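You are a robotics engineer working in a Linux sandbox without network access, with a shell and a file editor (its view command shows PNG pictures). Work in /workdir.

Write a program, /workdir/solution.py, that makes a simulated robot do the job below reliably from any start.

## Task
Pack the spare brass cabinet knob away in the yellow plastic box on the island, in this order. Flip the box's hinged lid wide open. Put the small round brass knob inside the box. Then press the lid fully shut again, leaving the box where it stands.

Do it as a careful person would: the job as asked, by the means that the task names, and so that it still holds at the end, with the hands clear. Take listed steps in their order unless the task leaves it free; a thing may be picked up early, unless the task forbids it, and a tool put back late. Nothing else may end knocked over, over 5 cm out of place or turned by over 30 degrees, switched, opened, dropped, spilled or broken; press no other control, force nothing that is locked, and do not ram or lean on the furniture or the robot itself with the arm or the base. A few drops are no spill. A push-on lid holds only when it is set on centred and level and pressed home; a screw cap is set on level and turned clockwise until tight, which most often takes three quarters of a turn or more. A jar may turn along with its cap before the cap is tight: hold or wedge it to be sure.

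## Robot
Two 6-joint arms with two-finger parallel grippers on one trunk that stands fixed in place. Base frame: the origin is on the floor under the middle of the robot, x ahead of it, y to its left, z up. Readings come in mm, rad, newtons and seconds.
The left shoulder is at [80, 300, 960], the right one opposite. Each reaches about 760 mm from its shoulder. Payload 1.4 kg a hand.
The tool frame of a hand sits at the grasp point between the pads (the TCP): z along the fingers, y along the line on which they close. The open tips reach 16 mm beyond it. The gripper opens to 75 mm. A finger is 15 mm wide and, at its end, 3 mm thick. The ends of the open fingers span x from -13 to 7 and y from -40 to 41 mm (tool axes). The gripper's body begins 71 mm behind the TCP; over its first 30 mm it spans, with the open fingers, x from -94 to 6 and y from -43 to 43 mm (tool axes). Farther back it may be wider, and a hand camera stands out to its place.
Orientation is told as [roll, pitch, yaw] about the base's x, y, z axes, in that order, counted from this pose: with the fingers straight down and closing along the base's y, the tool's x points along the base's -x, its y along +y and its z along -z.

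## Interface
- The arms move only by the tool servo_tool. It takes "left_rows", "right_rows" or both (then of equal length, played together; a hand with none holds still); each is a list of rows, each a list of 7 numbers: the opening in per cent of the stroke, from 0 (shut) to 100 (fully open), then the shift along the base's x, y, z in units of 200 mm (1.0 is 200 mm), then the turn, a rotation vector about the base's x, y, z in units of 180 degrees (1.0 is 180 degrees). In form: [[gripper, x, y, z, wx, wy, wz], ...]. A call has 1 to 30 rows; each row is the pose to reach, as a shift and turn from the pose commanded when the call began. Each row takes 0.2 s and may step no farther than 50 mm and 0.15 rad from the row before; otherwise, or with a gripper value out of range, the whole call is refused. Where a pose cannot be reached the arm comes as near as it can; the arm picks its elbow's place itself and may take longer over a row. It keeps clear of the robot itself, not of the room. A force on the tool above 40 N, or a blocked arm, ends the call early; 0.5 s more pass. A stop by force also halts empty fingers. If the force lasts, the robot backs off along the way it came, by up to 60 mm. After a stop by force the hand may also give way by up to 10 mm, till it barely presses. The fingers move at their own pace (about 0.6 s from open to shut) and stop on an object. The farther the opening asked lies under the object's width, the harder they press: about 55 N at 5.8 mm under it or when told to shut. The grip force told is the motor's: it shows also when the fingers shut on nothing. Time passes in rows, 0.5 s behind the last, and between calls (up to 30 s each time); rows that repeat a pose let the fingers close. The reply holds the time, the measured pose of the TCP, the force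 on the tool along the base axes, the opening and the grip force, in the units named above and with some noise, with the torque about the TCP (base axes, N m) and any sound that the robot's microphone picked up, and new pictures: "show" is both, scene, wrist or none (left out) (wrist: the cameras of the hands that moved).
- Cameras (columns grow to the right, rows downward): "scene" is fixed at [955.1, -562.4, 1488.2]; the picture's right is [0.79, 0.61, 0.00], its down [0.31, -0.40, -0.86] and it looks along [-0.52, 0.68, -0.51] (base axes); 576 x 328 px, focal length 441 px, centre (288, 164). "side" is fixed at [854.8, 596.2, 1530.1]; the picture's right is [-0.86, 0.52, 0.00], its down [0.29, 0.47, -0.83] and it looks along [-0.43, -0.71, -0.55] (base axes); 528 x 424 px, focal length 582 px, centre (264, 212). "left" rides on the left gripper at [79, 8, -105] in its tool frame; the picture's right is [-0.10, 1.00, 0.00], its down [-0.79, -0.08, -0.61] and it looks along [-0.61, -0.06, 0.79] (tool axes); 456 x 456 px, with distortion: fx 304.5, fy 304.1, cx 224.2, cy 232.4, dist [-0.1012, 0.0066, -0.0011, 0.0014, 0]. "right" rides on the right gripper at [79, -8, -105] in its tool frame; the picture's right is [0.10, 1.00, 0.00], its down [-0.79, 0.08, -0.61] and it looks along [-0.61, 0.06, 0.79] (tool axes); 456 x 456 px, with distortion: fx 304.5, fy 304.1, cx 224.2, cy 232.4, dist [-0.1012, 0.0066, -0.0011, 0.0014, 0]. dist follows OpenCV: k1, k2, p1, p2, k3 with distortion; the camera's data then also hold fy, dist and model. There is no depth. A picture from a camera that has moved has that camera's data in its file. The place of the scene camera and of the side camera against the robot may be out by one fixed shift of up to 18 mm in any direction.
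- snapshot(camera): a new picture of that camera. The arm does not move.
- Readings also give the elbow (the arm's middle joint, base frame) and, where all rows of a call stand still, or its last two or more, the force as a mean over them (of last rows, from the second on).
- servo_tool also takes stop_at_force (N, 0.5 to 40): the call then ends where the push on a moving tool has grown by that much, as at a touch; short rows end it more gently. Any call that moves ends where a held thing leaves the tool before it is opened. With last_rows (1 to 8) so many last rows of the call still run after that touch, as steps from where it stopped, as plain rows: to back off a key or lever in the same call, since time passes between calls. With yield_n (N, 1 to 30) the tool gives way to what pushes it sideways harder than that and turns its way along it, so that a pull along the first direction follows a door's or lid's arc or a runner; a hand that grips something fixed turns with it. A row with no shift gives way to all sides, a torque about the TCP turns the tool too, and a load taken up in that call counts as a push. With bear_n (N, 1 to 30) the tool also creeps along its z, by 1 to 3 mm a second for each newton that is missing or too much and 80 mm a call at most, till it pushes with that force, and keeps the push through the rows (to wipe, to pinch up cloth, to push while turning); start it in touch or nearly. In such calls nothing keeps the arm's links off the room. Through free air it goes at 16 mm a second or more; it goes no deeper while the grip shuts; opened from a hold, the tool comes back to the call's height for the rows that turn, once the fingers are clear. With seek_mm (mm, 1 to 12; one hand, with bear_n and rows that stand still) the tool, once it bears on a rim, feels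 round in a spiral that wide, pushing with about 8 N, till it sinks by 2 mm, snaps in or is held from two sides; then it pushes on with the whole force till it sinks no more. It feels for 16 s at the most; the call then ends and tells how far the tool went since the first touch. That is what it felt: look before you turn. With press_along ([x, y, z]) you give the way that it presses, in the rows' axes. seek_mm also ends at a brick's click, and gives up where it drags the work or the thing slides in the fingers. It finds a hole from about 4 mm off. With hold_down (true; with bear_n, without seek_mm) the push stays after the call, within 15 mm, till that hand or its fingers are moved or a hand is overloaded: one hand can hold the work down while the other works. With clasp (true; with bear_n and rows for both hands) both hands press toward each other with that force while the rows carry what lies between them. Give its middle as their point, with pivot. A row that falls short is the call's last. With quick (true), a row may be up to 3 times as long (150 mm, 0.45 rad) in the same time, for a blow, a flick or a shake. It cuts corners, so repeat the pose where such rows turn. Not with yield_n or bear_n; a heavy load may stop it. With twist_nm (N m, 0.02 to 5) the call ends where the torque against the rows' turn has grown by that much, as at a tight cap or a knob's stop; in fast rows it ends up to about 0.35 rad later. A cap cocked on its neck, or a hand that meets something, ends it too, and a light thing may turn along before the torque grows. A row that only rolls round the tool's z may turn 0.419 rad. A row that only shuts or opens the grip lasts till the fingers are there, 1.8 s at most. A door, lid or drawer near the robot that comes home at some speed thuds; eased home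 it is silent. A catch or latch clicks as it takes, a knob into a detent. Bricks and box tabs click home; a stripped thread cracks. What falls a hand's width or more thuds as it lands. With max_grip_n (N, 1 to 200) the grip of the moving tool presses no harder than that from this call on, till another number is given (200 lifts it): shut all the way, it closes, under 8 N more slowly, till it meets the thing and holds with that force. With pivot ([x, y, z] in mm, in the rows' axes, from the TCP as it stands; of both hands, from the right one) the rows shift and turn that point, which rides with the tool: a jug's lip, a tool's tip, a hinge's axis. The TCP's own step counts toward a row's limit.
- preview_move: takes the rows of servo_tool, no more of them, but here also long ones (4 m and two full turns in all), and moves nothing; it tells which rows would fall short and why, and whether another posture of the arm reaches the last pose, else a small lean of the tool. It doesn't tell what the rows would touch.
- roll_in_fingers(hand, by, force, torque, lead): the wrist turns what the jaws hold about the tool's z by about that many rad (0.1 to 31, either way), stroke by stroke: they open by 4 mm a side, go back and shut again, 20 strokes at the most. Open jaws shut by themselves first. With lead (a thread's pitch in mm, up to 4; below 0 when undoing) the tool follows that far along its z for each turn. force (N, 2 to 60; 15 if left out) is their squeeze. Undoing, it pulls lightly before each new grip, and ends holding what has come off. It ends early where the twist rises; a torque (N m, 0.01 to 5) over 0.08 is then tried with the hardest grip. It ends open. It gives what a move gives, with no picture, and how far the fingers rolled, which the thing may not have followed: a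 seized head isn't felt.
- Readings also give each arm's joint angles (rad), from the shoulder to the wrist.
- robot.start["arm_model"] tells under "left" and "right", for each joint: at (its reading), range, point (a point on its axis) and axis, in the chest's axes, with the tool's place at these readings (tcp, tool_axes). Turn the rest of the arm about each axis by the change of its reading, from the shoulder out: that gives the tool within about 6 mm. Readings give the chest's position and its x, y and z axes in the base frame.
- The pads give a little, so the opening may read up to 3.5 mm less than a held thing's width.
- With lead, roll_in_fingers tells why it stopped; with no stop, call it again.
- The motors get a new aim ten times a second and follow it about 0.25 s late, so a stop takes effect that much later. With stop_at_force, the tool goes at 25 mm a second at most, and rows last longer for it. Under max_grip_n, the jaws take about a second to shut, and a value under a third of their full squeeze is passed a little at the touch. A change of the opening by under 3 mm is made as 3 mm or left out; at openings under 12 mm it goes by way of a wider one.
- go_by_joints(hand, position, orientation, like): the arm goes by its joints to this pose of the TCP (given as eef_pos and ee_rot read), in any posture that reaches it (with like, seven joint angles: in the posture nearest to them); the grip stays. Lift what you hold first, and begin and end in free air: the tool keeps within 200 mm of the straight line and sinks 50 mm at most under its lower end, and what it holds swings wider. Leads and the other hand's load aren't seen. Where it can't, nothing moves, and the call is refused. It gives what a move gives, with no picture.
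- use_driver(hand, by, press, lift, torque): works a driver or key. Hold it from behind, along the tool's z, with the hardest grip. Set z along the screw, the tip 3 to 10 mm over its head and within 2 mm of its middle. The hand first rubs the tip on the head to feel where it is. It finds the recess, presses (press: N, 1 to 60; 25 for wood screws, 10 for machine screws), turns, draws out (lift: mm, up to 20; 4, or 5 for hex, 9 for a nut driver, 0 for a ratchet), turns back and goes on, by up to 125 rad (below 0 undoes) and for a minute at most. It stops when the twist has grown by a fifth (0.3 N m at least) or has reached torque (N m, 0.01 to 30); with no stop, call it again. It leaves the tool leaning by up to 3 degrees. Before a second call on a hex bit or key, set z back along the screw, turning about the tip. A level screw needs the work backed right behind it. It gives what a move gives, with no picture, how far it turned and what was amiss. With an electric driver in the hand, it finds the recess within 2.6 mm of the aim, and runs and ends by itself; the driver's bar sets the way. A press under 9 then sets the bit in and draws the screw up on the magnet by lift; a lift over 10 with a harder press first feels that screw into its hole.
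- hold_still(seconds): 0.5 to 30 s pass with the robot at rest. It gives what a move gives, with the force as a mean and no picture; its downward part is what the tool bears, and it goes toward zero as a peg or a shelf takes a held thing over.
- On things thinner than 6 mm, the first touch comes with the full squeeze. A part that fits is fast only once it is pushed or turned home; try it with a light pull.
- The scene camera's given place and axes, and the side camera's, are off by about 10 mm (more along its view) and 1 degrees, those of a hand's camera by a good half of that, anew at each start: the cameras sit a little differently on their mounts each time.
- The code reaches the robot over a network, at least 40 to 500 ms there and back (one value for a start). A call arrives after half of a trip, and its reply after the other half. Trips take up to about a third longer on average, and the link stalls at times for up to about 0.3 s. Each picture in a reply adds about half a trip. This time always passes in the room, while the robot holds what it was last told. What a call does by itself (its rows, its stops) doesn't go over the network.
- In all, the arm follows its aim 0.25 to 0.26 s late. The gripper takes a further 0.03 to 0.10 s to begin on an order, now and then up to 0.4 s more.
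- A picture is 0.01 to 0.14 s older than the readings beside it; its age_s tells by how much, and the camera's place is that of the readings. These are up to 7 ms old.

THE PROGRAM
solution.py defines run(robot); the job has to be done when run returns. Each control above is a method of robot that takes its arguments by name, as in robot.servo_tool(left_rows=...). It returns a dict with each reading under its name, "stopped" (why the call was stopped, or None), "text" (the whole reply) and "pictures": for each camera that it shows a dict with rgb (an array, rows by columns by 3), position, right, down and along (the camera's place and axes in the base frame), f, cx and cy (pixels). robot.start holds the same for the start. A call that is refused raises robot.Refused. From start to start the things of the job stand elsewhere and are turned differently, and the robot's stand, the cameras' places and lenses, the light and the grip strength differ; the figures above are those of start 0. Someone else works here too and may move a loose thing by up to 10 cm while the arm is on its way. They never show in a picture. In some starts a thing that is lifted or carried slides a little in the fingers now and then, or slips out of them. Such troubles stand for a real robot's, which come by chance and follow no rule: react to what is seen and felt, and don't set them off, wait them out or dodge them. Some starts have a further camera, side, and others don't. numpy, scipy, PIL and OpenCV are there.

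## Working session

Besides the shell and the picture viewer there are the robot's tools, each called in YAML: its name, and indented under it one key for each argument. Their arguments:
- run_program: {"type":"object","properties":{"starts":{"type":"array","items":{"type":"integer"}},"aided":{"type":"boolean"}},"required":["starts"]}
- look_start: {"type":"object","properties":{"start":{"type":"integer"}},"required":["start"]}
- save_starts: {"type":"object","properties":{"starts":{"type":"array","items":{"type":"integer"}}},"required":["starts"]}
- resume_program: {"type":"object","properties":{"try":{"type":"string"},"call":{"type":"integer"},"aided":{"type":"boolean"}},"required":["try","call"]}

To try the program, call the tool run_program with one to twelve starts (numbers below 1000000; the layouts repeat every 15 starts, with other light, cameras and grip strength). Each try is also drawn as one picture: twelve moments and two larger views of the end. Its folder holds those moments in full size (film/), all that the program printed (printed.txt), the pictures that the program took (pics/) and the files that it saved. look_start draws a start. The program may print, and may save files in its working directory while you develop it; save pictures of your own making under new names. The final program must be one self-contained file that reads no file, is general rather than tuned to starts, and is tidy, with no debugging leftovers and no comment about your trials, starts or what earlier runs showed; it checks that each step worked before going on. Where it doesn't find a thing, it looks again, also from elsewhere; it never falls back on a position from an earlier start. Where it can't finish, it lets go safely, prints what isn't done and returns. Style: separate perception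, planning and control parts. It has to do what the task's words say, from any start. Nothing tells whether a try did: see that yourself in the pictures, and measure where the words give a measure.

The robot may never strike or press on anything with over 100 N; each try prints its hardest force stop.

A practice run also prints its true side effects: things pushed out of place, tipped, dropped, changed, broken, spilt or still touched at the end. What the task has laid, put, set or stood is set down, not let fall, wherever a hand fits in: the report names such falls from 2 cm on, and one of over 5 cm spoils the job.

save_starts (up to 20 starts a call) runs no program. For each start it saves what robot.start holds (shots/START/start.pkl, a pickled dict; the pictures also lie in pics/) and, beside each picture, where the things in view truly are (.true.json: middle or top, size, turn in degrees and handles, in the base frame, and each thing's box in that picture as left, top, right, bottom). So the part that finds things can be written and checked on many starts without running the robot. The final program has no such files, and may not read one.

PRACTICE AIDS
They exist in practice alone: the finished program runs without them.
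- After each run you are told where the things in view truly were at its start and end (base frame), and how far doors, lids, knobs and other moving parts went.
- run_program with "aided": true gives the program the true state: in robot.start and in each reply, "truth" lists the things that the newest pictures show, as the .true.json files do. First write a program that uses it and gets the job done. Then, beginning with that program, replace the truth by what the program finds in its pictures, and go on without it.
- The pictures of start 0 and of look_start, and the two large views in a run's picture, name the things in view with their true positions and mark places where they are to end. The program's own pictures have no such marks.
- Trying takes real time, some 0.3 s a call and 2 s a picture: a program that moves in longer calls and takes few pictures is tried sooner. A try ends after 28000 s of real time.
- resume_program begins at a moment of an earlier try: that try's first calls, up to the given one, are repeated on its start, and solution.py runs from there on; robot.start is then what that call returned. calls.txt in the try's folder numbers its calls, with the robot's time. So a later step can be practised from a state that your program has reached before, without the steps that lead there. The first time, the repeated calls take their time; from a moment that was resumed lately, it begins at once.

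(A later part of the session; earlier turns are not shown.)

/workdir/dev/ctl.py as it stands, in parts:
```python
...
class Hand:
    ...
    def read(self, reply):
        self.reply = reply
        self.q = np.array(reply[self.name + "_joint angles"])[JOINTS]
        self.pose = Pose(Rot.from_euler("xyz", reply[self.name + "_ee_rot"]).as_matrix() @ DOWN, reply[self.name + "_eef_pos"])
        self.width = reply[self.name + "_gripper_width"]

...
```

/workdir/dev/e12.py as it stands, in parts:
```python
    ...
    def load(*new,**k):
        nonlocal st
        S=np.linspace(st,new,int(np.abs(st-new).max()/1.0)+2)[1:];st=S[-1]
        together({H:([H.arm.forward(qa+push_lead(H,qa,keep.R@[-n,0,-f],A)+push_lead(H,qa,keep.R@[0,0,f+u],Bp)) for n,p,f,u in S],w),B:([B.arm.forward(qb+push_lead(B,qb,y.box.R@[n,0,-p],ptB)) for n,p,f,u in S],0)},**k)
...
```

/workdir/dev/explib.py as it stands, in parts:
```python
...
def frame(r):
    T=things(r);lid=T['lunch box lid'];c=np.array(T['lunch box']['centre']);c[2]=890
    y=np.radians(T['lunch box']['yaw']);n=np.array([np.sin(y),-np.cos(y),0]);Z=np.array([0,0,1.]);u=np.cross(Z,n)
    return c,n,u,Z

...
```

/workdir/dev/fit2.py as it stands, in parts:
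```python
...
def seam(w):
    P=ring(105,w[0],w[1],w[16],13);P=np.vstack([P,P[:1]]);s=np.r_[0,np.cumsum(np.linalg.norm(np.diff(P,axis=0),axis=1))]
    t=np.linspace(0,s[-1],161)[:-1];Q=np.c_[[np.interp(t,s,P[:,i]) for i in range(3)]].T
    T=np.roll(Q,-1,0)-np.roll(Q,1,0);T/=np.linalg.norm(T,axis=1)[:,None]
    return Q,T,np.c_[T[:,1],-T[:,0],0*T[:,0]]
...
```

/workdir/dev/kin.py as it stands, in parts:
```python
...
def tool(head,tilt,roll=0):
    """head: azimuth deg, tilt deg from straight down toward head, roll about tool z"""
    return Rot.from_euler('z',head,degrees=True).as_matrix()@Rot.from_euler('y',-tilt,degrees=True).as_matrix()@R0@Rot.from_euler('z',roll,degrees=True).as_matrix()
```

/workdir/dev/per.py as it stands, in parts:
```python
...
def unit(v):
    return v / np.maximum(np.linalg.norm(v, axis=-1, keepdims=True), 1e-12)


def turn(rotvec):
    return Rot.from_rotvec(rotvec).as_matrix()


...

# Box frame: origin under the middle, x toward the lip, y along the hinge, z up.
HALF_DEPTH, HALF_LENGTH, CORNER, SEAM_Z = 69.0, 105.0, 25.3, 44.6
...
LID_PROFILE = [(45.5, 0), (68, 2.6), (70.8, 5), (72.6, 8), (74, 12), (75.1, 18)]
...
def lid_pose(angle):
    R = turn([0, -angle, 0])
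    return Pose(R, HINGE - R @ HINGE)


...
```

View /workdir/dev/m.png

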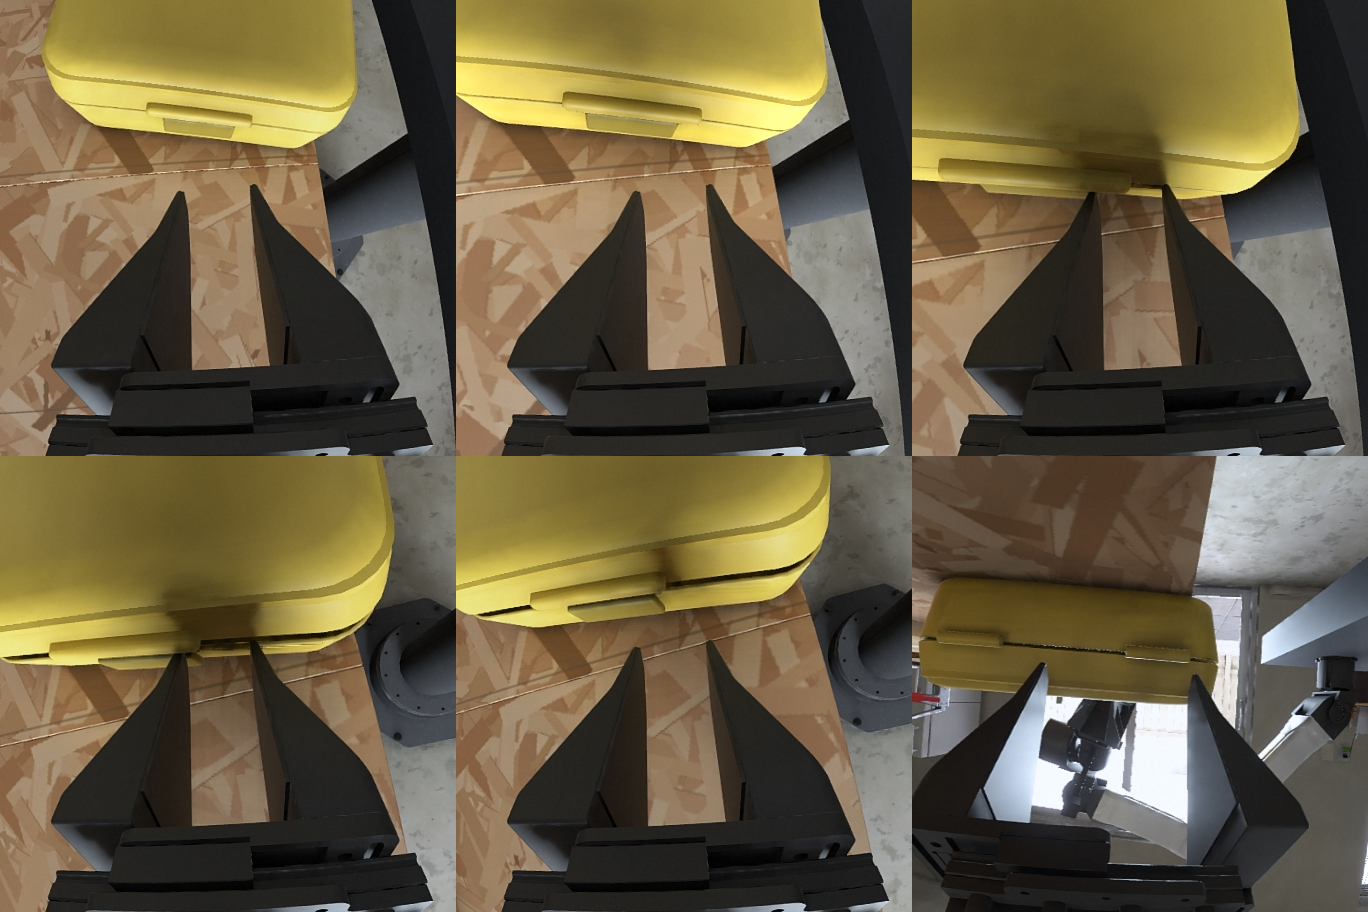

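```bash
cd /workdir; python -c "
import pickle,numpy as np
np.set_printoptions(suppress=True,precision=3,linewidth=200)
for s in (0,7):
  d=pickle.load(open(f'shots/{s}/start.pkl','rb'))
  print([k for k in d])
  print(d['chest position'],d['chest axes'])
  for h in ('left','right'):
    m=d['arm_model'][h]
    for k,v in m.items(): print(h,k,np.array(v).tolist())
"; cat runs/025_start6/printed.txt | cut -c1-220 | tail -22; cat dev/mk.sh
```

```text
['stopped', 'text', 't', 'left_eef_pos', 'left_ee_rot', 'left_wrist_force', 'left_wrist_torque', 'left_gripper_width', 'left_finger_force', 'left_joint angles', 'left_elbow', 'right_eef_pos', 'right_ee_rot', 'right_wrist_force', 'right_wrist_torque', 'right_gripper_width', 'right_finger_force', 'right_joint angles', 'right_elbow', 'chest position', 'chest axes', 'pictures', 'arm_model']
[0.0, 0.0, 960.0] [[1.0, 0.0, 0.0], [0.0, 1.0, 0.0], [0.0, 0.0, 1.0]]
left at [0.00524, 0.466, 0.0, 1.62543, 1.04632, 1.57778, -0.00471]
left range [[-2.58309, 3.01942], [-1.53589, 2.05949], [0.0, 0.0], [0.03491, 3.05433], [-1.53589, 1.53589], [0.03491, 3.10669], [-2.05949, 2.05949]]
left point [[60.0, 300.0, -40.9], [80.0, 299.9, 0.0], [80.0, 299.9, 0.0], [198.6, 299.2, 235.9], [441.0, 298.0, 166.0], [480.8, 297.8, 92.2], [441.4, 298.2, 56.7]]
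left axis [[0.0, 0.0, -1.0], [0.0053, 1.0, 0.0], [0.0, 0.0, 0.0], [0.0053, 1.0, 0.0], [0.0053, 1.0, 0.0], [1.0, -0.0053, 0.0039], [-0.0039, -0.0069, 1.0]]
left slides [False, False, False, False, False, False, False]
left tcp [397.9, 299.6, -74.4]
left tool_axes [[-0.9999, 0.01, -0.0038], [0.01, 0.9999, 0.0069], [0.0039, 0.0069, -1.0]]
right at [-0.00367, 0.4674, 0.0, 1.62734, 1.04214, 1.57795, -0.00541]
right range [[-2.58309, 3.01942], [-1.53589, 2.05949], [0.0, 0.0], [0.03491, 3.05433], [-1.53589, 1.53589], [0.03491, 3.10669], [-2.05949, 2.05949]]
right point [[60.0, -300.0, -40.9], [80.0, -300.0, 0.0], [80.0, -300.0, 0.0], [198.9, -300.5, 235.7], [441.1, -301.4, 165.1], [480.9, -301.6, 91.3], [441.6, -301.7, 55.8]]
right axis [[0.0, 0.0, 1.0], [0.0037, 1.0, 0.0], [0.0, 0.0, 0.0], [0.0037, 1.0, 0.0], [0.0037, 1.0, 0.0], [-1.0, 0.0037, -0.0048], [0.0048, -0.0072, -1.0]]
right slides [False, False, False, False, False, False, False]
right tcp [398.2, -302.7, -75.4]
right tool_axes [[-1.0, -0.0018, -0.0047], [-0.0017, 1.0, -0.0072], [0.0048, -0.0072, -1.0]]
['stopped', 'text', 't', 'left_eef_pos', 'left_ee_rot', 'left_wrist_force', 'left_wrist_torque', 'left_gripper_width', 'left_finger_force', 'left_joint angles', 'left_elbow', 'right_eef_pos', 'right_ee_rot', 'right_wrist_force', 'right_wrist_torque', 'right_gripper_width', 'right_finger_force', 'right_joint angles', 'right_elbow', 'chest position', 'chest axes', 'pictures', 'arm_model']
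[0.2, 0.2, 959.9] [[1.0, 0.0, 0.0], [0.0, 1.0, 0.0], [0.0, 0.0, 1.0]]
left at [0.00122, 0.46618, 0.0, 1.6256, 1.04964, 1.57795, -0.00593]
left range [[-2.58309, 3.01942], [-1.53589, 2.05949], [0.0, 0.0], [0.03491, 3.05433], [-1.53589, 1.53589], [0.03491, 3.10669], [-2.05949, 2.05949]]
left point [[60.0, 300.0, -40.9], [80.0, 300.0, 0.0], [80.0, 300.0, 0.0], [198.7, 299.8, 235.8], [441.0, 299.5, 165.9], [480.5, 299.5, 91.9], [441.0, 299.8, 56.6]]
left axis [[0.0, 0.0, -1.0], [0.0012, 1.0, 0.0], [0.0, 0.0, 0.0], [0.0012, 1.0, 0.0], [0.0012, 1.0, 0.0], [1.0, -0.0012, 0.0001], [-0.0001, -0.0071, 1.0]]
left slides [False, False, False, False, False, False, False]
left tcp [397.1, 301.1, -74.4]
left tool_axes [[-1.0, 0.0071, -0.0001], [0.0071, 1.0, 0.0071], [0.0001, 0.0071, -1.0]]
right at [-0.00436, 0.46705, 0.0, 1.62769, 1.04179, 1.57638, -0.00436]
right range [[-2.58309, 3.01942], [-1.53589, 2.05949], [0.0, 0.0], [0.03491, 3.05433], [-1.53589, 1.53589], [0.03491, 3.10669], [-2.05949, 2.05949]]
right point [[60.0, -300.0, -40.9], [80.0, -300.1, 0.0], [80.0, -300.1, 0.0], [198.9, -300.6, 235.7], [441.0, -301.6, 165.1], [480.9, -301.8, 91.3], [441.6, -301.9, 55.8]]
right axis [[0.0, 0.0, 1.0], [0.0044, 1.0, 0.0], [0.0, 0.0, 0.0], [0.0044, 1.0, 0.0], [0.0044, 1.0, 0.0], [-1.0, 0.0044, -0.0051], [0.005, -0.0056, -1.0]]
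right slides [False, False, False, False, False, False, False]
right tcp [398.2, -302.6, -75.4]
right tool_axes [[-1.0, -0.0001, -0.005], [0.0, 1.0, -0.0056], [0.005, -0.0056, -1.0]]
mount [ 4.6 -7.1  5.2] 6.8525060113703375
mount [-1.3 -6.8 -1. ] 6.607882589609965
1 far w 21.9 tips [140.4   5.5 103.4] [138.2 -20.6 112.9] lean -12.8 sup 0.99 193 sd [0.2 0.4 0.6] ang 0.0 err [ 1.  -1.2  1. ] g 0.1  box [515.0, 65.0, 911.0] -163.0 tilt 0 lid -0.0 
2 near w 21.9 tips [106.7 -25.4  55.7] [104.7 -51.2  66. ] lean -11.0 sup 0.85 163 sd [0.5 1.2 1.4] ang 0.0 err [-1.3 -0.4  0.6] g 0.0  box [515.0, 65.0, 911.0] -163.0 tilt 0 lid -0.0 
1 bfar w 0.0 tips [-131.    -2.3   97.6] [-133.1   -7.9   97.7] lean -85.9 sup 0.70 157 sd [0.4 0.2 0.2] ang 0.0 err [ 0.9 -0.3  3. ] g 40.0  box [515.0, 65.0, 911.0] -163.0 tilt 0 lid -0.0 
2 bnear w 0.0 tips [-105.5  -22.7   68.7] [-107.7  -28.3   68.9] lean -85.3 sup 0.83 125 sd [0.5 0.4 0.6] ang 0.0 err [ 0.9 -2.   4.3] g 40.3  box [515.0, 65.0, 911.0] -163.0 tilt 0 lid -0.0 
touch A [ 73.3 -51.7  47.8] B [ 75.1 -28.4  38.7] back [-67.6 -30.8  48.1] F [-3.3 -1.2 -1.6] M [-0.1  0.  -0.2] Fb [-0.6  2.2 -0.5] 7 8  box [514.0, 69.0, 912.0] -162.0 tilt 0 lid -0.0
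N A [ 71.4 -49.7  46.8] B [ 73.2 -26.4  37.8] back [-65.9 -27.1  49.3] F [-5.2  0.5 -1.1] M [-0.3 -0.4  0.4] Fb [ 4.8 -0.8 -0.8] 19 27  box [513.0, 70.0, 912.0] -165.0 tilt 0 lid -0.0
N17 A [ 67.  -47.6  45.9] B [ 69.1 -24.5  36.7] back [-59.8 -16.7  44.8] F [-15.   1.  -2.] M [-0.3 -0.   0.9] Fb [14.8 -2.1 -2.3] 54 79  box [508.0, 71.0, 912.0] -170.0 tilt 0 lid -0.0
tw 3 A [ 66.6 -50.8  44.3] B [ 68.7 -27.3  36.1] back [-59.8 -16.7  44.8] F [-13.5   1.7  -0.9] M [-0.9 -1.5  1. ] Fb [14.8 -2.1 -2.3] 53 79  box [508.0, 71.0, 912.0] -170.0 tilt 0 lid 0.0
tw 6 A [ 66.6 -51.8  44.5] B [ 68.7 -28.1  37. ] back [-59.8 -16.7  44.8] F [-12.6   2.3  -0.2] M [-1.2 -3.1  0. ] Fb [14.8 -2.1 -2.3] 53 79  box [508.0, 71.0, 912.0] -170.0 tilt 0 lid 0.0
tw 9 A [ 66.8 -52.6  44.3] B [ 69.  -28.5  37.9] back [-59.8 -16.7  44.8] F [-13.2   1.6  -0.5] M [-2.  -1.6 -0.9] Fb [14.8 -2.1 -2.3] 53 79  box [508.0, 71.0, 912.0] -170.0 tilt 0 lid -0.0
tw 11 A [ 67.  -52.8  43.9] B [ 69.2 -28.4  38.6] back [-59.8 -16.7  44.8] F [-13.2   1.8  -0.6] M [-1.9 -1.7 -1.2] Fb [14.8 -2.1 -2.3] 52 79  box [508.0, 71.0, 912.0] -170.0 tilt 0 lid -0.0
tw 14 A [ 66.9 -48.3  37. ] B [ 69.3 -23.7  33.5] back [-59.8 -16.7  44.8] F [-13.3   1.    0.1] M [-1.4 -0.9 -0.7] Fb [14.8 -2.1 -2.3] 52 79  box [508.0, 72.0, 912.0] -170.0 tilt 0 lid -0.0
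tw 17 A [ 68.9 -41.5  22.7] B [ 71.1 -16.7  21.6] back [-59.8 -16.7  44.8] F [-13.1   0.6   1.4] M [-1.  -1.8 -0.2] Fb [14.8 -2.1 -2.3] 56 79  box [508.0, 74.0, 912.0] -169.0 tilt 0 lid -0.0
unload A [ 73.5 -50.   31.7] B [ 75.2 -25.   30.7] back [-70.1 -30.   45.2] F [-0.1  0.1  1.4] M [-0.5 -1.   0.5] Fb [-0.   0.2  0.5] 12 9  box [509.0, 72.0, 912.0] -168.0 tilt 0 lid -0.0
end A [106.6 -50.6  25.7] B [108.1 -25.6  25.1] back [-100.8  -13.5   66. ] F [1.1 0.7 0.8] M [ 0.1 -0.7  0.2] Fb [-0.4  0.4  1. ] 6 6  box [509.0, 72.0, 912.0] -168.0 tilt 0 lid -0.0
cat dev/per.py dev/ctl.py dev/xl.py dev/$1.py > solution.py
```

```bash
cd /workdir; mkdir -p src; cp dev/per.py src/a_per.py; python - <<'E'
import re
s=open('/workdir/src/a_per.py').read()
old=s[s.index('def turn(rotvec):'):s.index('# Box frame: origin')]
new='''def turn(vector):
    """Rotation matrices of rotation vectors."""
    vector = np.asarray(vector, float)
    return Rot.from_rotvec(vector.reshape(-1, 3)).as_matrix().reshape(vector.shape + (3,))


def rotvec(R):
    return Rot.from_matrix(R).as_rotvec()


def apply(R, v):
    return (R @ np.asarray(v, float)[..., None])[..., 0]


def norm(v):
    return np.linalg.norm(v, axis=-1)


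class Pose:
    """A rigid placement, or a stack of them: points map as R @ x + p."""

    def __init__(self, R=np.eye(3), p=(0, 0, 0)):
        self.R, self.p = np.array(R, float), np.array(p, float)

    def __matmul__(self, other):
        if isinstance(other, Pose):
            return Pose(self.R @ other.R, apply(self.R, other.p) + self.p)
        points = np.asarray(other, float)
        return points @ np.swapaxes(self.R, -1, -2) + (self.p if points.ndim == 1 else self.p[..., None, :])

    def __getitem__(self, index):
        return Pose(self.R[index], self.p[index])

    def inv(self):
        R = np.swapaxes(self.R, -1, -2)
        return Pose(R, -apply(R, self.p))

    def shifted(self, d):
        return Pose(self.R, self.p + d)

    def turned(self, vector, centre):
        R = turn(vector)
        return Pose(R @ self.R, centre + apply(R, self.p - centre))


def holding(R, point, place):
    """The pose with axes R that has one of its own points at a place."""
    return Pose(R, place - apply(R, point))


'''
s=s.replace(old,new)
open('/workdir/src/a_per.py','w').write(s)
E
cat > src/c_kin.py <<'E'


JOINTS = [0, 1, 3, 4, 5, 6]
DOWN = np.diag([-1.0, 1.0, -1.0])
FRICTION = np.array([5, 11, 11, 8, 8, 4]) * 1e-3  # rad by which a joint trails its aim
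STIFFNESS = np.array([80, 80, 80, 10, 10, 10.0])  # N m / rad


def aim(heading, tilt, roll=0.0):
    """Tool axes that lean by tilt from straight down toward heading, rolled about the fingers (degrees)."""
    heading, tilt, roll = (np.radians(a)[..., None] for a in np.broadcast_arrays(heading, tilt, roll))
    return turn(heading * [0, 0, 1]) @ turn(tilt * [0, -1, 0]) @ DOWN @ turn(roll * [0, 0, 1])


def angle_about(axis, a, b):
    """The turn about an axis that takes direction a to b."""
    dot = lambda u, v: (u * v).sum(-1)
    return np.arctan2(dot(np.cross(a, b), axis), dot(a, b) - dot(a, axis) * dot(b, axis))


class Arm:
    """Kinematics of one arm: a turning base, three parallel joints and a two-joint wrist. All work on stacks too."""

    def __init__(self, start, name):
        model, chest = start["arm_model"][name], np.array(start["chest position"])
        self.home, self.limits = np.array(model["at"])[JOINTS], np.array(model["range"])[JOINTS]
        self.points, self.axes = np.array(model["point"])[JOINTS] + chest, unit(np.array(model["axis"])[JOINTS])
        self.tool = Pose(Rot.from_matrix(np.array(model["tool_axes"]).T).as_matrix(), model["tcp"] + chest)
        self.points[4] += self.axes[4] * ((self.points[5] - self.points[4]) @ self.axes[4])

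    def chain(self, q):
        """The tool's pose, and a point on each joint's axis and its direction."""
        turns = turn((q - self.home)[..., None] * self.axes)
        link, points, axes = Pose(np.eye(3) + 0 * turns[..., 0, :, :], 0 * q[..., :3]), [], []
        for k in range(6):
            points.append(link @ self.points[k])
            axes.append(link.R @ self.axes[k])
            link = holding(link.R @ turns[..., k, :, :], self.points[k], points[-1])
        return link @ self.tool, np.stack(points, -2), np.stack(axes, -2)

    def forward(self, q):
        return self.chain(q)[0]

    def solve(self, goal):
        """Joint angles of a pose, elbow up. They may lie outside the joints' ranges; NaN where the arm is too short."""
        (base, shoulder, elbow, pitch, wrist, _), (up, side, _, _, bend, roll) = self.points, self.axes
        hand = goal @ self.tool.inv()
        q1 = angle_about(up, wrist - base, hand @ wrist - base)
        hand = hand.turned(-q1[..., None] * up, base)
        fingers = hand.R @ roll
        q5 = (np.arcsin(np.clip(fingers @ side, -1, 1)) - np.arcsin(roll @ side)) * np.sign(np.cross(bend, roll) @ side)
        bent = turn(q5[..., None] * bend)
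        nod = angle_about(side, bent @ roll, fingers)
        nodded = turn(nod[..., None] * side)
        q6 = angle_about(fingers, nodded @ bend, hand.R @ bend)
        reach, upper, fore = hand @ wrist + nodded @ (pitch - wrist) - shoulder, elbow - shoulder, pitch - elbow
        cosine = (norm(reach) ** 2 - upper @ upper - fore @ fore) / (2 * norm(upper) * norm(fore))
        q3 = np.arccos(np.where(np.abs(cosine) < 1, cosine, np.nan)) - angle_about(side, upper, fore)
        q2 = angle_about(side, upper + turn(np.nan_to_num(q3)[..., None] * side) @ fore, reach)
        q = self.home + np.stack([q1, q2, q3, nod - q2 - q3, q5, q6], -1)
        return (q + np.pi) % (2 * np.pi) - np.pi

    def room(self, q):
        """How far the joint nearest to the end of its range is from it; below zero out of reach."""
        return np.nan_to_num(np.minimum(q - self.limits[:, 0], self.limits[:, 1] - q).min(-1), nan=-1.0)

    def give(self, q, force, point):
        """How far the joints must be sent beyond q for a tool point to push with this force."""
        pose, points, axes = self.chain(q)
        levers = np.cross(axes, (apply(pose.R, point) + pose.p)[..., None, :] - points)
        return apply(levers, force) / 1000 / STIFFNESS
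E
cat > dev/lib.py <<'E'
import pickle,json,glob,time,sys
for f in sorted(glob.glob('/workdir/src/[a-d]_*.py')): exec(open(f).read())
np.set_printoptions(suppress=True,precision=2,linewidth=200)
def load(s):
    d=pickle.load(open(f'/workdir/shots/{s}/start.pkl','rb'));T={}
    for f in glob.glob(f'/workdir/shots/{s}/pics/*.true.json'):
        for t in json.load(open(f))['things']: T[t['name']]=t
    b=T['lunch box'];return d,Pose(turn([0,0,np.radians(b['yaw']-90)]),b['centre'][:2]+[890.]),T
E
python - <<'E'
exec(open('/workdir/dev/lib.py').read())
d,box,T=load(0)
for n in ('left','right'):
    A=Arm(d,n);rng=np.random.default_rng(0)
    q=A.home+rng.uniform(-1,1,(2000,6))*[1,.5,.8,1,1.2,2];q[:,1]+=0.3
    t=time.time();P=A.forward(q);q2=A.solve(P);print(time.time()-t)
    ok=np.abs(q2-q).max(1)<0.05;print(ok.mean(),np.percentile(norm(A.forward(q2[ok]).p-P.p[ok]),[50,90,99,100]),np.percentile(np.abs(q2-q)[ok].max(1),[50,90,99])*1000)
    t=time.time()
    for k in range(100): A.solve(P[k])
    print((time.time()-t)*10,'ms')
E
```

```text
0.005221366882324219
1.0 [0.05 0.08 0.09 0.1 ] [0.21 0.43 0.67]
0.20976543426513672 ms
0.005091428756713867
1.0 [0.01 0.02 0.03 0.03] [0.04 0.09 0.15]
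0.2053546905517578 ms
```

```bash
cd /workdir; cat > dev/s3.py <<'E'
exec(open('/workdir/dev/lib.py').read())
def pry(side,w,tilt,ya=48,za=47.5,drop=9,gap=0.5):
    R0=aim(180,tilt,180);s=np.sign(R0[1,1])*side;A=np.array([6.5,s*(w/2+1.5),16]);B=A*[1,-1,1]
    R=turn([side*np.arcsin(drop/(w+3)),0,0])@turn([0,0,side*gap/(w+3)])@R0
    return holding(R,A,np.array([69,side*ya,za])),A,B
if __name__=='__main__':
  for s in range(15):
    d,box,T=load(s);print(s,box.p[:2],round(np.degrees(np.arctan2(box.R[1,0],box.R[0,0]))%360))
    for n in ('left','right'):
        arm=Arm(d,n)
        for side in (1,-1):
            o=[]
            for tilt in (35,40,45,50):
                P,A,B=pry(side,36,tilt);r=[]
                for f in (0,0.2,0.45):
                    q=arm.solve(box@P.turned([-side*f,0,0],P@A));r+=[arm.room(q),arm.room(q+arm.give(np.nan_to_num(q),box.R@[-15,0,-3],A))]
                q=arm.solve(box@P);j=np.argmin(np.minimum(q-arm.limits[:,0],arm.limits[:,1]-q))+1
                o.append((min(r),j))
            if max(o)[0]>-0.3: print('   ',n,side,' '.join(f'{a:5.2f}({j})' for a,j in o))
E
python dev/s3.py
```

```text
0 [601.  80.] 127
1 [489. 128.] 202
    left 1  0.11(6)  0.12(6)  0.12(6)  0.12(6)
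    left -1 -0.01(6)  0.00(6)  0.00(6) -0.01(6)
2 [510.  90.] 92
    left 1  0.10(4)  0.14(4)  0.18(4)  0.21(4)
    left -1 -1.00(6) -1.00(6) -0.20(6) -0.13(6)
3 [493. 145.] 83
    left 1 -0.24(4) -0.24(4) -0.24(4) -0.25(4)
4 [440. -30.] 80
    left 1  0.20(4)  0.25(4)  0.30(4)  0.35(4)
    left -1 -0.17(6) -0.07(6)  0.00(6)  0.07(6)
5 [536.   8.] 238
6 [515.  65.] 107
    left 1 -0.02(6) -0.02(6) -0.03(6) -0.05(6)
    left -1  0.09(6)  0.09(6)  0.09(6)  0.08(6)
7 [622.  88.] 141
8 [454.  -8.] 291
    right -1 -0.28(4) -0.26(4) -0.25(4) -0.24(4)
9 [531.  29.] 217
    left -1 -1.00(3) -0.24(4) -0.15(4) -0.09(4)
10 [520.  82.] 205
    left 1  0.18(6)  0.21(6)  0.21(6)  0.21(6)
    left -1  0.10(6)  0.11(6)  0.11(6)  0.11(6)
11 [516. -68.] 75
12 [519. -75.] 279
    right -1 -1.00(3) -0.35(4) -0.30(4) -0.28(4)
13 [591.  82.] 153
14 [499. 220.] 239
    left 1 -0.29(4) -0.26(4) -0.24(4) -0.23(4)
    left -1  0.04(4)  0.05(4)  0.05(4)  0.05(4)
```

```bash
cd /workdir; cat > dev/s4.py <<'E'
src=open('/workdir/dev/s3.py').read().split("if __name__")[0];exec(src)
for s in range(15):
    d,box0,T=load(s);o=[]
    for n in ('left','right'):
        arm=Arm(d,n)
        for side in (1,-1):
            dy=np.arange(-90,91,3);box=box0@Pose(turn(np.radians(dy)[:,None]*[0,0,1]),np.zeros((len(dy),3)));best=np.full(len(dy),-9.)
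            for tilt in (35,40,45,50):
              for w in (20,36):
                P,A,B=pry(side,w,tilt,drop=7);r=[]
                for f in (0,0.2,0.4):
                    q=arm.solve(box@P.turned([-side*f,0,0],P@A));r+=[arm.room(q),arm.room(q+arm.give(np.nan_to_num(q),box.R@[-15,0,-3],A))]
                best=np.maximum(best,np.min(r,0))
            ok=dy[best>0.02]
            if len(ok):
                runs=np.split(ok,np.where(np.diff(ok)>3)[0]+1);o.append(f'{n[0]}{side:+d}:'+','.join(f'[{r[0]},{r[-1]}]' for r in runs))
    print(s,box0.p[:2],round(np.degrees(np.arctan2(box0.R[1,0],box0.R[0,0]))%360),*o)
E
python dev/s4.py
```

```text
0 [601.  80.] 127 l+1:[-30,-21],[78,84] l-1:[-21,-15],[84,90]
1 [489. 128.] 202 l+1:[-90,-90],[-3,21] l-1:[-90,-84],[3,27] r+1:[-36,-30],[69,72] r-1:[-27,-24],[75,81]
2 [510.  90.] 92 l+1:[-6,15] l-1:[0,21] r+1:[69,78] r-1:[78,81]
3 [493. 145.] 83 l+1:[6,33] l-1:[12,36] r+1:[84,90]
4 [440. -30.] 80 l+1:[-9,12] l-1:[-3,15] r+1:[66,90] r-1:[72,90]
5 [536.   8.] 238 l+1:[-45,-33] l-1:[-39,-27] r+1:[-87,-75],[21,30] r-1:[-81,-72],[27,39]
6 [515.  65.] 107 l+1:[-21,-3],[90,90] l-1:[-15,3] r+1:[51,60] r-1:[60,66]
7 [622.  88.] 141 l+1:[-42,-33],[66,69] l-1:[-33,-30],[72,78]
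8 [454.  -8.] 291 l+1:[-90,-87] l-1:[-90,-81] r+1:[-33,-12] r-1:[-27,-6]
9 [531.  29.] 217 l+1:[-21,-9] l-1:[-18,-3] r+1:[-66,-54],[45,51] r-1:[-57,-48],[48,60]
10 [520.  82.] 205 l+1:[-6,12] l-1:[-3,18] r+1:[-45,-36],[63,66] r-1:[-36,-33],[66,75]
11 [516. -68.] 75 l+1:[6,15] l-1:[15,21] r+1:[66,84] r-1:[72,90]
12 [519. -75.] 279 l+1:[-90,-87] l-1:[-87,-78] r+1:[-30,-12] r-1:[-24,-6]
13 [591.  82.] 153 l+1:[-57,-48],[51,57] l-1:[-48,-42],[57,66]
14 [499. 220.] 239 l+1:[-30,-3] l-1:[-24,0]
```

```bash
cd /workdir; cat > dev/s5.py <<'E'
exec(open('/workdir/dev/lib.py').read())
def v1(side,tilt,skew,twist,L=14,w=75):
    t=np.radians(tilt);z0=np.array([-np.sin(t),0,-np.cos(t)]);x0=np.array([0,side,0.]);n=np.array([-np.cos(t),0,np.sin(t)])
    R=np.array([x0,np.cross(z0,x0),z0]).T;s=np.sign(R[:,1]@n);A=np.array([6.5,-s*w/2,16])
    R=turn(np.cross(x0,n)*np.radians(twist))@turn(np.cross(x0,z0)*np.radians(skew))@R
    return holding(R,A,np.array([68.3,side*(35+L),44.5])),A
if __name__=='__main__':
  for s in range(15):
    d,box,T=load(s);print(s,box.p[:2],round(np.degrees(np.arctan2(box.R[1,0],box.R[0,0]))%360))
    for n in ('left','right'):
        arm=Arm(d,n)
        for side in (1,-1):
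            o=[]
            for skew in (0,10,20,30):
              c=[]
              for tilt in (35,40,45,50,55):
                r=[]
                for tw in (25,10,-5):
                    P,A=v1(side,tilt,skew,tw);q=arm.solve(box@P);r+=[arm.room(q),arm.room(q+arm.give(np.nan_to_num(q),box.R@[-16,0,-7],A))]
                c.append((min(r),tilt,np.argmin(np.minimum(q-arm.limits[:,0],arm.limits[:,1]-q))+1))
              o.append(max(c))
            if max(o)[0]>-0.05: print('   ',n,side,' '.join(f'{a:5.2f}({t},J{j})' for a,t,j in o))
E
python dev/s5.py
```

```text
0 [601.  80.] 127
    left 1  0.64(35,J4)  0.57(35,J4)  0.50(35,J6)  0.43(35,J6)
1 [489. 128.] 202
    left -1  0.78(40,J4)  0.90(40,J4)  0.80(40,J3)  0.71(35,J3)
    right 1  0.47(35,J4)  0.41(35,J4)  0.34(35,J6)  0.26(40,J6)
2 [510.  90.] 92
    left 1  0.37(55,J4)  0.61(45,J4)  0.75(40,J5)  0.90(35,J5)
3 [493. 145.] 83
    left 1 -0.03(35,J4)  0.28(35,J4)  0.52(35,J4)  0.68(35,J5)
4 [440. -30.] 80
    left 1  0.48(50,J4)  0.67(45,J4)  0.81(40,J5)  0.93(35,J3)
5 [536.   8.] 238
    left -1 -1.00(55,J3) -1.00(55,J3) -1.00(55,J3)  0.27(35,J4)
    right -1  0.53(35,J4)  0.46(35,J4)  0.38(35,J6)  0.31(40,J6)
6 [515.  65.] 107
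    left 1  0.76(45,J4)  0.86(40,J4)  0.81(35,J4)  0.73(35,J3)
7 [622.  88.] 141
    left 1  0.38(35,J4)  0.32(35,J6)  0.25(40,J6)  0.17(45,J6)
8 [454.  -8.] 291
    right -1 -0.12(35,J4)  0.29(35,J4)  0.56(45,J5)  0.73(35,J5)
9 [531.  29.] 217
    left -1 -1.00(55,J4)  0.48(55,J5)  0.66(45,J5)  0.82(35,J5)
    right 1  0.02(55,J6) -0.05(55,J6) -0.15(55,J6) -0.28(55,J6)
    right -1  0.08(55,J6)  0.02(55,J6) -0.07(55,J6) -0.18(55,J6)
10 [520.  82.] 205
    left -1  0.68(45,J4)  0.79(40,J4)  0.91(40,J5)  0.83(35,J3)
    right 1  0.31(35,J4)  0.25(40,J6)  0.18(45,J6)  0.09(55,J6)
11 [516. -68.] 75
    left 1 -1.00(55,J3)  0.35(55,J4)  0.62(50,J5)  0.79(40,J5)
12 [519. -75.] 279
    right -1 -1.00(55,J4)  0.30(55,J4)  0.58(45,J5)  0.76(35,J5)
13 [591.  82.] 153
    left 1  0.13(55,J6)  0.07(55,J6) -0.01(55,J6) -0.12(55,J6)
    left -1 -0.02(55,J6) -0.10(55,J6) -0.21(55,J6) -0.35(55,J6)
    right 1 -1.00(55,J3) -1.00(55,J3)  0.34(55,J5)  0.78(50,J5)
14 [499. 220.] 239
    left -1  0.22(35,J4)  0.50(45,J4)  0.69(35,J4)  0.77(35,J5)
    right -1  0.19(40,J3)  0.14(50,J6)  0.08(55,J6) -0.00(55,J6)
```

```bash
cd /workdir; cat > src/d_plan.py <<'E'


FINGER = np.array([(16, -6.5, 3), (0, -22, 6), (-14, -36, 9), (-35, -60, 17), (-52, -94, 25)])  # z, back edge, thickness
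LIP_END, LIP_OUT, LIP_UNDER = 35.0, 75.0, 46.5
BOARDS = 22.0  # flat things lying about are no higher than this


def finger_points(width, depths):
    """Points on the edges of both fingers at these distances from their tips, in the tool frame."""
    z = 16.0 - np.asarray(depths)
    back, thick = (np.interp(-z, -FINGER[:, 0], FINGER[:, k]) for k in (1, 2))
    return np.array([(x, s * (width / 2 + y), z[k]) for k in range(len(z))
                     for x in (6.5, back[k]) for y in (0, thick[k]) for s in (1, -1)])


def palm_balls(side):
    """The hand behind its fingers, as balls in the tool frame: centres and radii."""
    balls = [(x, y, z, 12) for x in np.linspace(-82, -6, 4) for y in (-31, 0, 31) for z in (-74,)]
    balls += [(x, y, -62, 0) for x in (-94, -44, 6) for y in (-43, 43)]
    balls += [(-44, 0, z, 32) for z in (-105, -135, -165)]
    balls += [(77, 8 * side, -115, 19)] + [(x, 8 * side, -120, 7) for x in (10, 30, 50)]
    balls = np.array(balls, float)
    return balls[:, :3], balls[:, 3]


def arm_balls(arm, q, width):
    """Forearm, hand and fingers as balls in the base frame."""
    pose, joints, _ = arm.chain(q)
    palm, radii = palm_balls(arm.side)
    fingers = finger_points(width, [0, 25, 50, 68])
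    share = np.linspace(0, 1, 7)[:, None]
    fore = joints[..., 2:3, :] * (1 - share) + joints[..., 3:4, :] * share
    centres = np.concatenate([pose @ np.vstack([fingers, palm]), fore, joints[..., 4:5, :]], -2)
    return centres, np.r_[np.zeros(len(fingers)), radii, np.full(8, 40.0)]


def gap_between(a, b):
    """Least distance between two sets of balls; the first may be a stack."""
    (P, r), (Q, s) = a, b
    squares = (P * P).sum(-1)[..., None] + (Q * Q).sum(-1) - 2 * P @ Q.T
    return (np.sqrt(np.maximum(squares, 0)) - r[:, None] - s).min((-1, -2))


def outside_wall(P):
    """Level distance of points (box frame) from the box's outline at the seam."""
    d = np.abs(P[..., :2]) - [HALF_DEPTH - CORNER, HALF_LENGTH - CORNER]
    return norm(np.maximum(d, 0)) + np.minimum(d.max(-1), 0) - CORNER


def box_distance(P, angle=0.0):
    """Distance of points (box frame) from the box with its lid at an angle."""
    distances = []
    for Q, low, high in ((P, 0, SEAM_Z), (lid_pose(angle).inv() @ P, SEAM_Z, LID_PROFILE[-1][0])):
        out = outside_wall(Q) + 0.115 * np.abs(np.clip(Q[..., 2], low, high) - SEAM_Z)
        up = np.maximum(low - Q[..., 2], Q[..., 2] - high)
        distances.append(np.hypot(np.maximum(out, 0), np.maximum(up, 0)) + np.minimum(np.maximum(out, up), 0))
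    return np.minimum(*distances)


class Pry:
    """One fingertip corner stands in the seam beside the lip; the finger's face lies under the lip's end."""
    LEVER, WIDTH = 14.0, 75.0

    def __init__(self, side, tilt, skew):
        self.side, self.tilt, self.skew = side, tilt, skew
        t = np.radians(tilt)
        along, self.across = np.array([-np.sin(t), 0, -np.cos(t)]), np.array([0, side, 0.0])
        self.face = np.array([-np.cos(t), 0, np.sin(t)])
        flat = np.array([self.across, np.cross(along, self.across), along]).T
        self.axes = turn(np.cross(self.across, along) * np.radians(skew)) @ flat
        self.corner = np.array([6.5, -np.sign(flat[:, 1] @ self.face) * self.WIDTH / 2, 16])
        self.seat = np.array([HALF_DEPTH - 0.7, side * (LIP_END + self.LEVER), SEAM_Z])

    def pose(self, dip, offset=(0, 0, 0)):
        """The tool in the box frame, with the finger's wide side dipped by an angle (degrees)."""
        return holding(turn(np.cross(self.across, self.face) * np.radians(dip)) @ self.axes, self.corner, self.seat + offset)


class Backstop:
    def __init__(self, pose, point, force, note):
        self.pose, self.point, self.force, self.note = pose, point, force, note


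def rate_pry(arm, box, pry):
    q = np.array([arm.solve(box @ pry.pose(dip, offset)) for dip, offset in ((25, (40, 0, 25)), (25, (0, 0, 0)), (-10, (0, 0, 0)))])
    loaded = q + arm.give(np.nan_to_num(q), box.R @ [-20, 0, -9], pry.corner)
    room = min(arm.room(q).min(), arm.room(loaded).min())
    return min(room, 0.2) * 5 - 0.01 * pry.skew - 0.015 * abs(pry.tilt - 45) if room > 0.02 else -np.inf


def plan_backstop(arm, box, pry, other, push=18.0):
    """The best way for an arm to hold the box from behind against the pry: a rating and the backstop."""
    toward = np.degrees(np.arctan2(*(box.p - arm.points[0])[1::-1]))
    R = box.R.T @ aim(*np.meshgrid(toward + np.arange(-90, 91, 10), np.arange(10, 81, 5), np.arange(-180, 180, 15))).reshape(-1, 3, 3)
    fingers = finger_points(0, np.arange(0, 49, 3))
    P = Pose(R, np.zeros((len(R), 3))) @ fingers
    rise = 55 - P[:, :8, 2].min(1)
    z = P[..., 2] + rise[:, None]
    heights, insets = np.array(LID_PROFILE).T
    depth = np.where(z < heights[-1], P[..., 0] + HALF_DEPTH - np.interp(z, heights, insets), -np.inf)
    first, each = depth.argmax(1), np.arange(len(R))
    poses = Pose(R, np.c_[-depth[each, first], -P[each, first, 1], rise])
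    touch = poses.p + P[each, first]
    edge = P[each, np.minimum(first + 8, len(fingers) - 1)] - P[each, first]
    slope = np.where(first < 8, np.radians(6.5), np.arctan2(edge[:, 0], edge[:, 2]).clip(0.11))
    palm, radii = palm_balls(arm.side)
    body = poses @ palm
    fit = ((first < 96) & (slope < 1.05) & (z.min(1) > 45) & ((body[..., 2] - radii).min(1) > BOARDS + 15)
           & ((box_distance(body * [1, 0, 1]) - radii).min(1) > 10))
    index, y = (a.ravel() for a in np.meshgrid(np.where(fit)[0], np.arange(-72, 73, 12.0)))
    poses, touch, slope = poses[index].shifted(y[:, None] * [0, 1, 0]), touch[index] + y[:, None] * [0, 1, 0], slope[index]
    point, skew = fingers[first[index]], (pry.seat[1] - pry.side * pry.LEVER / 2 - y) / (pry.seat[0] - touch[:, 0])
    down = np.tan(slope + np.clip(0.6 - slope, -0.15, 0.2))
    force = np.c_[np.ones(len(y)), skew, -down] * (0.93 / (1 + 0.15 * down))[:, None]
    q = arm.solve(box @ poses)
    room = np.minimum(arm.room(q), arm.room(arm.solve(box @ poses.shifted([-18, 0, 8]))))
    keep = np.where((room > 0.05) & (np.abs(skew) < 0.3))[0]
    if not len(keep):
        return -np.inf, None
    sent = q[keep] + arm.give(q[keep], push * force[keep] @ box.R.T, point[keep])
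    lead = norm(arm.forward(sent).p - (box @ poses[keep]).p)
    room = np.minimum(room[keep], arm.room(sent) + 0.03)
    rating = (5 * np.minimum(room, 0.15) + 10 * np.minimum(room - 0.04, 0) - 0.004 * lead - 0.03 * np.maximum(lead - 90, 0)
              - 2 * np.abs(skew[keep]) - 0.5 * np.maximum(slope[keep] - 0.5, 0))
    top = np.argsort(-rating)[:600]
    gap = np.minimum(*(gap_between(arm_balls(arm, mine[top], 0), theirs) for mine, theirs in zip((q[keep], sent), other)))
    rating = rating[top] - 0.03 * np.maximum(50 - gap, 0)
    best = rating.argmax()
    k = keep[top[best]]
    note = f'room {room[top[best]]:.2f} lead {lead[top[best]]:.0f} gap {gap[best]:.0f} slope {np.degrees(slope[k]):.0f} y {y[k]} skew {skew[k]:.2f} z {poses.R[k][:, 2]} x {poses.R[k][:, 0]}'
    return rating[best], Backstop(poses[k], point[k], force[k], note)


def plan_unlatching(arms, box):
    """Ways to unlatch the lid, best first: the name of the prying arm, its pry and the other arm's backstop."""
    ways = []
    for name, other in (("left", "right"), ("right", "left")):
        arm = arms[name]
        for side in (1, -1):
            pries = [Pry(side, tilt, skew) for tilt in (40, 45, 50, 55) for skew in range(0, 31, 5)]
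            ratings = [rate_pry(arm, box, pry) for pry in pries]
            if np.isfinite(max(ratings)):
                pry = pries[np.argmax(ratings)]
                q = arm.solve(box @ pry.pose(15))
                balls = [arm_balls(arm, a, pry.WIDTH) for a in (q, q + arm.give(q, box.R @ [-18, 0, -8], pry.corner))]
                rating, backstop = plan_backstop(arms[other], box, pry, balls)
                if backstop:
                    ways.append((rating + max(ratings), name, pry, backstop))
    return sorted(ways, key=lambda way: -way[0])
E
sed -i 's/^        model, chest = start\["arm_model"\]\[name\], np.array(start\["chest position"\])/&\n        self.side = 1 if name == "left" else -1/' src/c_kin.py
cat > dev/s6.py <<'E'
exec(open('/workdir/dev/lib.py').read())
for s in range(15):
    d,box,T=load(s);t=time.time();W=plan_unlatching({n:Arm(d,n) for n in ('left','right')},box)
    print(s,box.p[:2],round(np.degrees(np.arctan2(box.R[1,0],box.R[0,0]))%360),'%.1fs'%(time.time()-t))
    for r,n,p,b in W: print('   %.2f'%r,n,p.side,p.tilt,p.skew,b.note)
E
python dev/s6.py
```

```text
0 [601.  80.] 127 0.4s
   0.50 left 1 45 0 room 0.47 lead 88 gap 35 slope 6 y 72.0 skew -0.22 z [ 0.58 -0.74 -0.34] x [ 0.79  0.62 -0.  ]
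1 [489. 128.] 202 0.5s
   0.23 right 1 45 0 room 0.36 lead 84 gap 13 slope 7 y 36.0 skew 0.04 z [ 0.05  0.71 -0.71] x [0.74 0.45 0.5 ]
2 [510.  90.] 92 0.4s
   1.42 left 1 45 5 room 0.64 lead 47 gap 50 slope 6 y 48.0 skew -0.04 z [ 0.9  -0.35 -0.26] x [ 0.29  0.93 -0.25]
3 [493. 145.] 83 0.4s
   1.34 left 1 45 20 room 0.74 lead 30 gap 51 slope 6 y 48.0 skew -0.04 z [ 0.93 -0.12 -0.34] x [ 0.13  0.99 -0.  ]
4 [440. -30.] 80 0.4s
   1.59 left 1 45 0 room 0.50 lead 18 gap 52 slope 6 y 48.0 skew -0.04 z [ 0.9  -0.07 -0.42] x [ 0.08  1.   -0.  ]
5 [536.   8.] 238 0.4s
   1.13 right -1 45 0 room 0.56 lead 81 gap 49 slope 6 y -60.0 skew 0.13 z [ 0.45  0.79 -0.42] x [ 0.87 -0.49 -0.  ]
6 [515.  65.] 107 0.4s
   1.40 left 1 45 0 room 0.49 lead 60 gap 49 slope 6 y 48.0 skew -0.04 z [ 0.83 -0.44 -0.34] x [ 0.47  0.88 -0.  ]
7 [622.  88.] 141 0.3s
   -0.11 left 1 45 0 room 0.58 lead 114 gap 42 slope 6 y 72.0 skew -0.22 z [ 0.21 -0.88 -0.42] x [ 0.97  0.24 -0.  ]
8 [454.  -8.] 291 0.4s
   1.40 right -1 45 20 room 0.65 lead 15 gap 50 slope 6 y -48.0 skew 0.04 z [ 0.94  0.02 -0.34] x [ 0.02 -1.   -0.  ]
9 [531.  29.] 217 0.5s
   0.35 right -1 45 0 room 0.16 lead 84 gap 40 slope 6 y -48.0 skew 0.04 z [ 0.32  0.63 -0.71] x [0.32 0.63 0.71]
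10 [520.  82.] 205 0.5s
   0.18 right 1 45 0 room 0.41 lead 82 gap 17 slope 6 y 24.0 skew 0.13 z [ 0.16  0.89 -0.42] x [ 0.98 -0.18 -0.  ]
11 [516. -68.] 75 0.4s
   1.07 left 1 45 20 room 0.29 lead 27 gap 40 slope 6 y 48.0 skew -0.04 z [ 0.97  0.03 -0.26] x [-0.1   0.96 -0.25]
12 [519. -75.] 279 0.4s
   1.24 right -1 45 15 room 0.67 lead 33 gap 45 slope 6 y -48.0 skew 0.04 z [ 0.95  0.2  -0.26] x [ 0.13 -0.96 -0.25]
13 [591.  82.] 153 0.5s
   -1.72 left 1 45 0 room 0.37 lead 139 gap 25 slope 6 y 60.0 skew -0.13 z [ 0.04 -0.82 -0.57] x [-0.28  0.54 -0.79]
14 [499. 220.] 239 0.5s
   1.08 right -1 45 0 room 0.24 lead 59 gap 48 slope 6 y -60.0 skew 0.13 z [ 0.49  0.59 -0.64] x [0.41 0.5  0.77]
```

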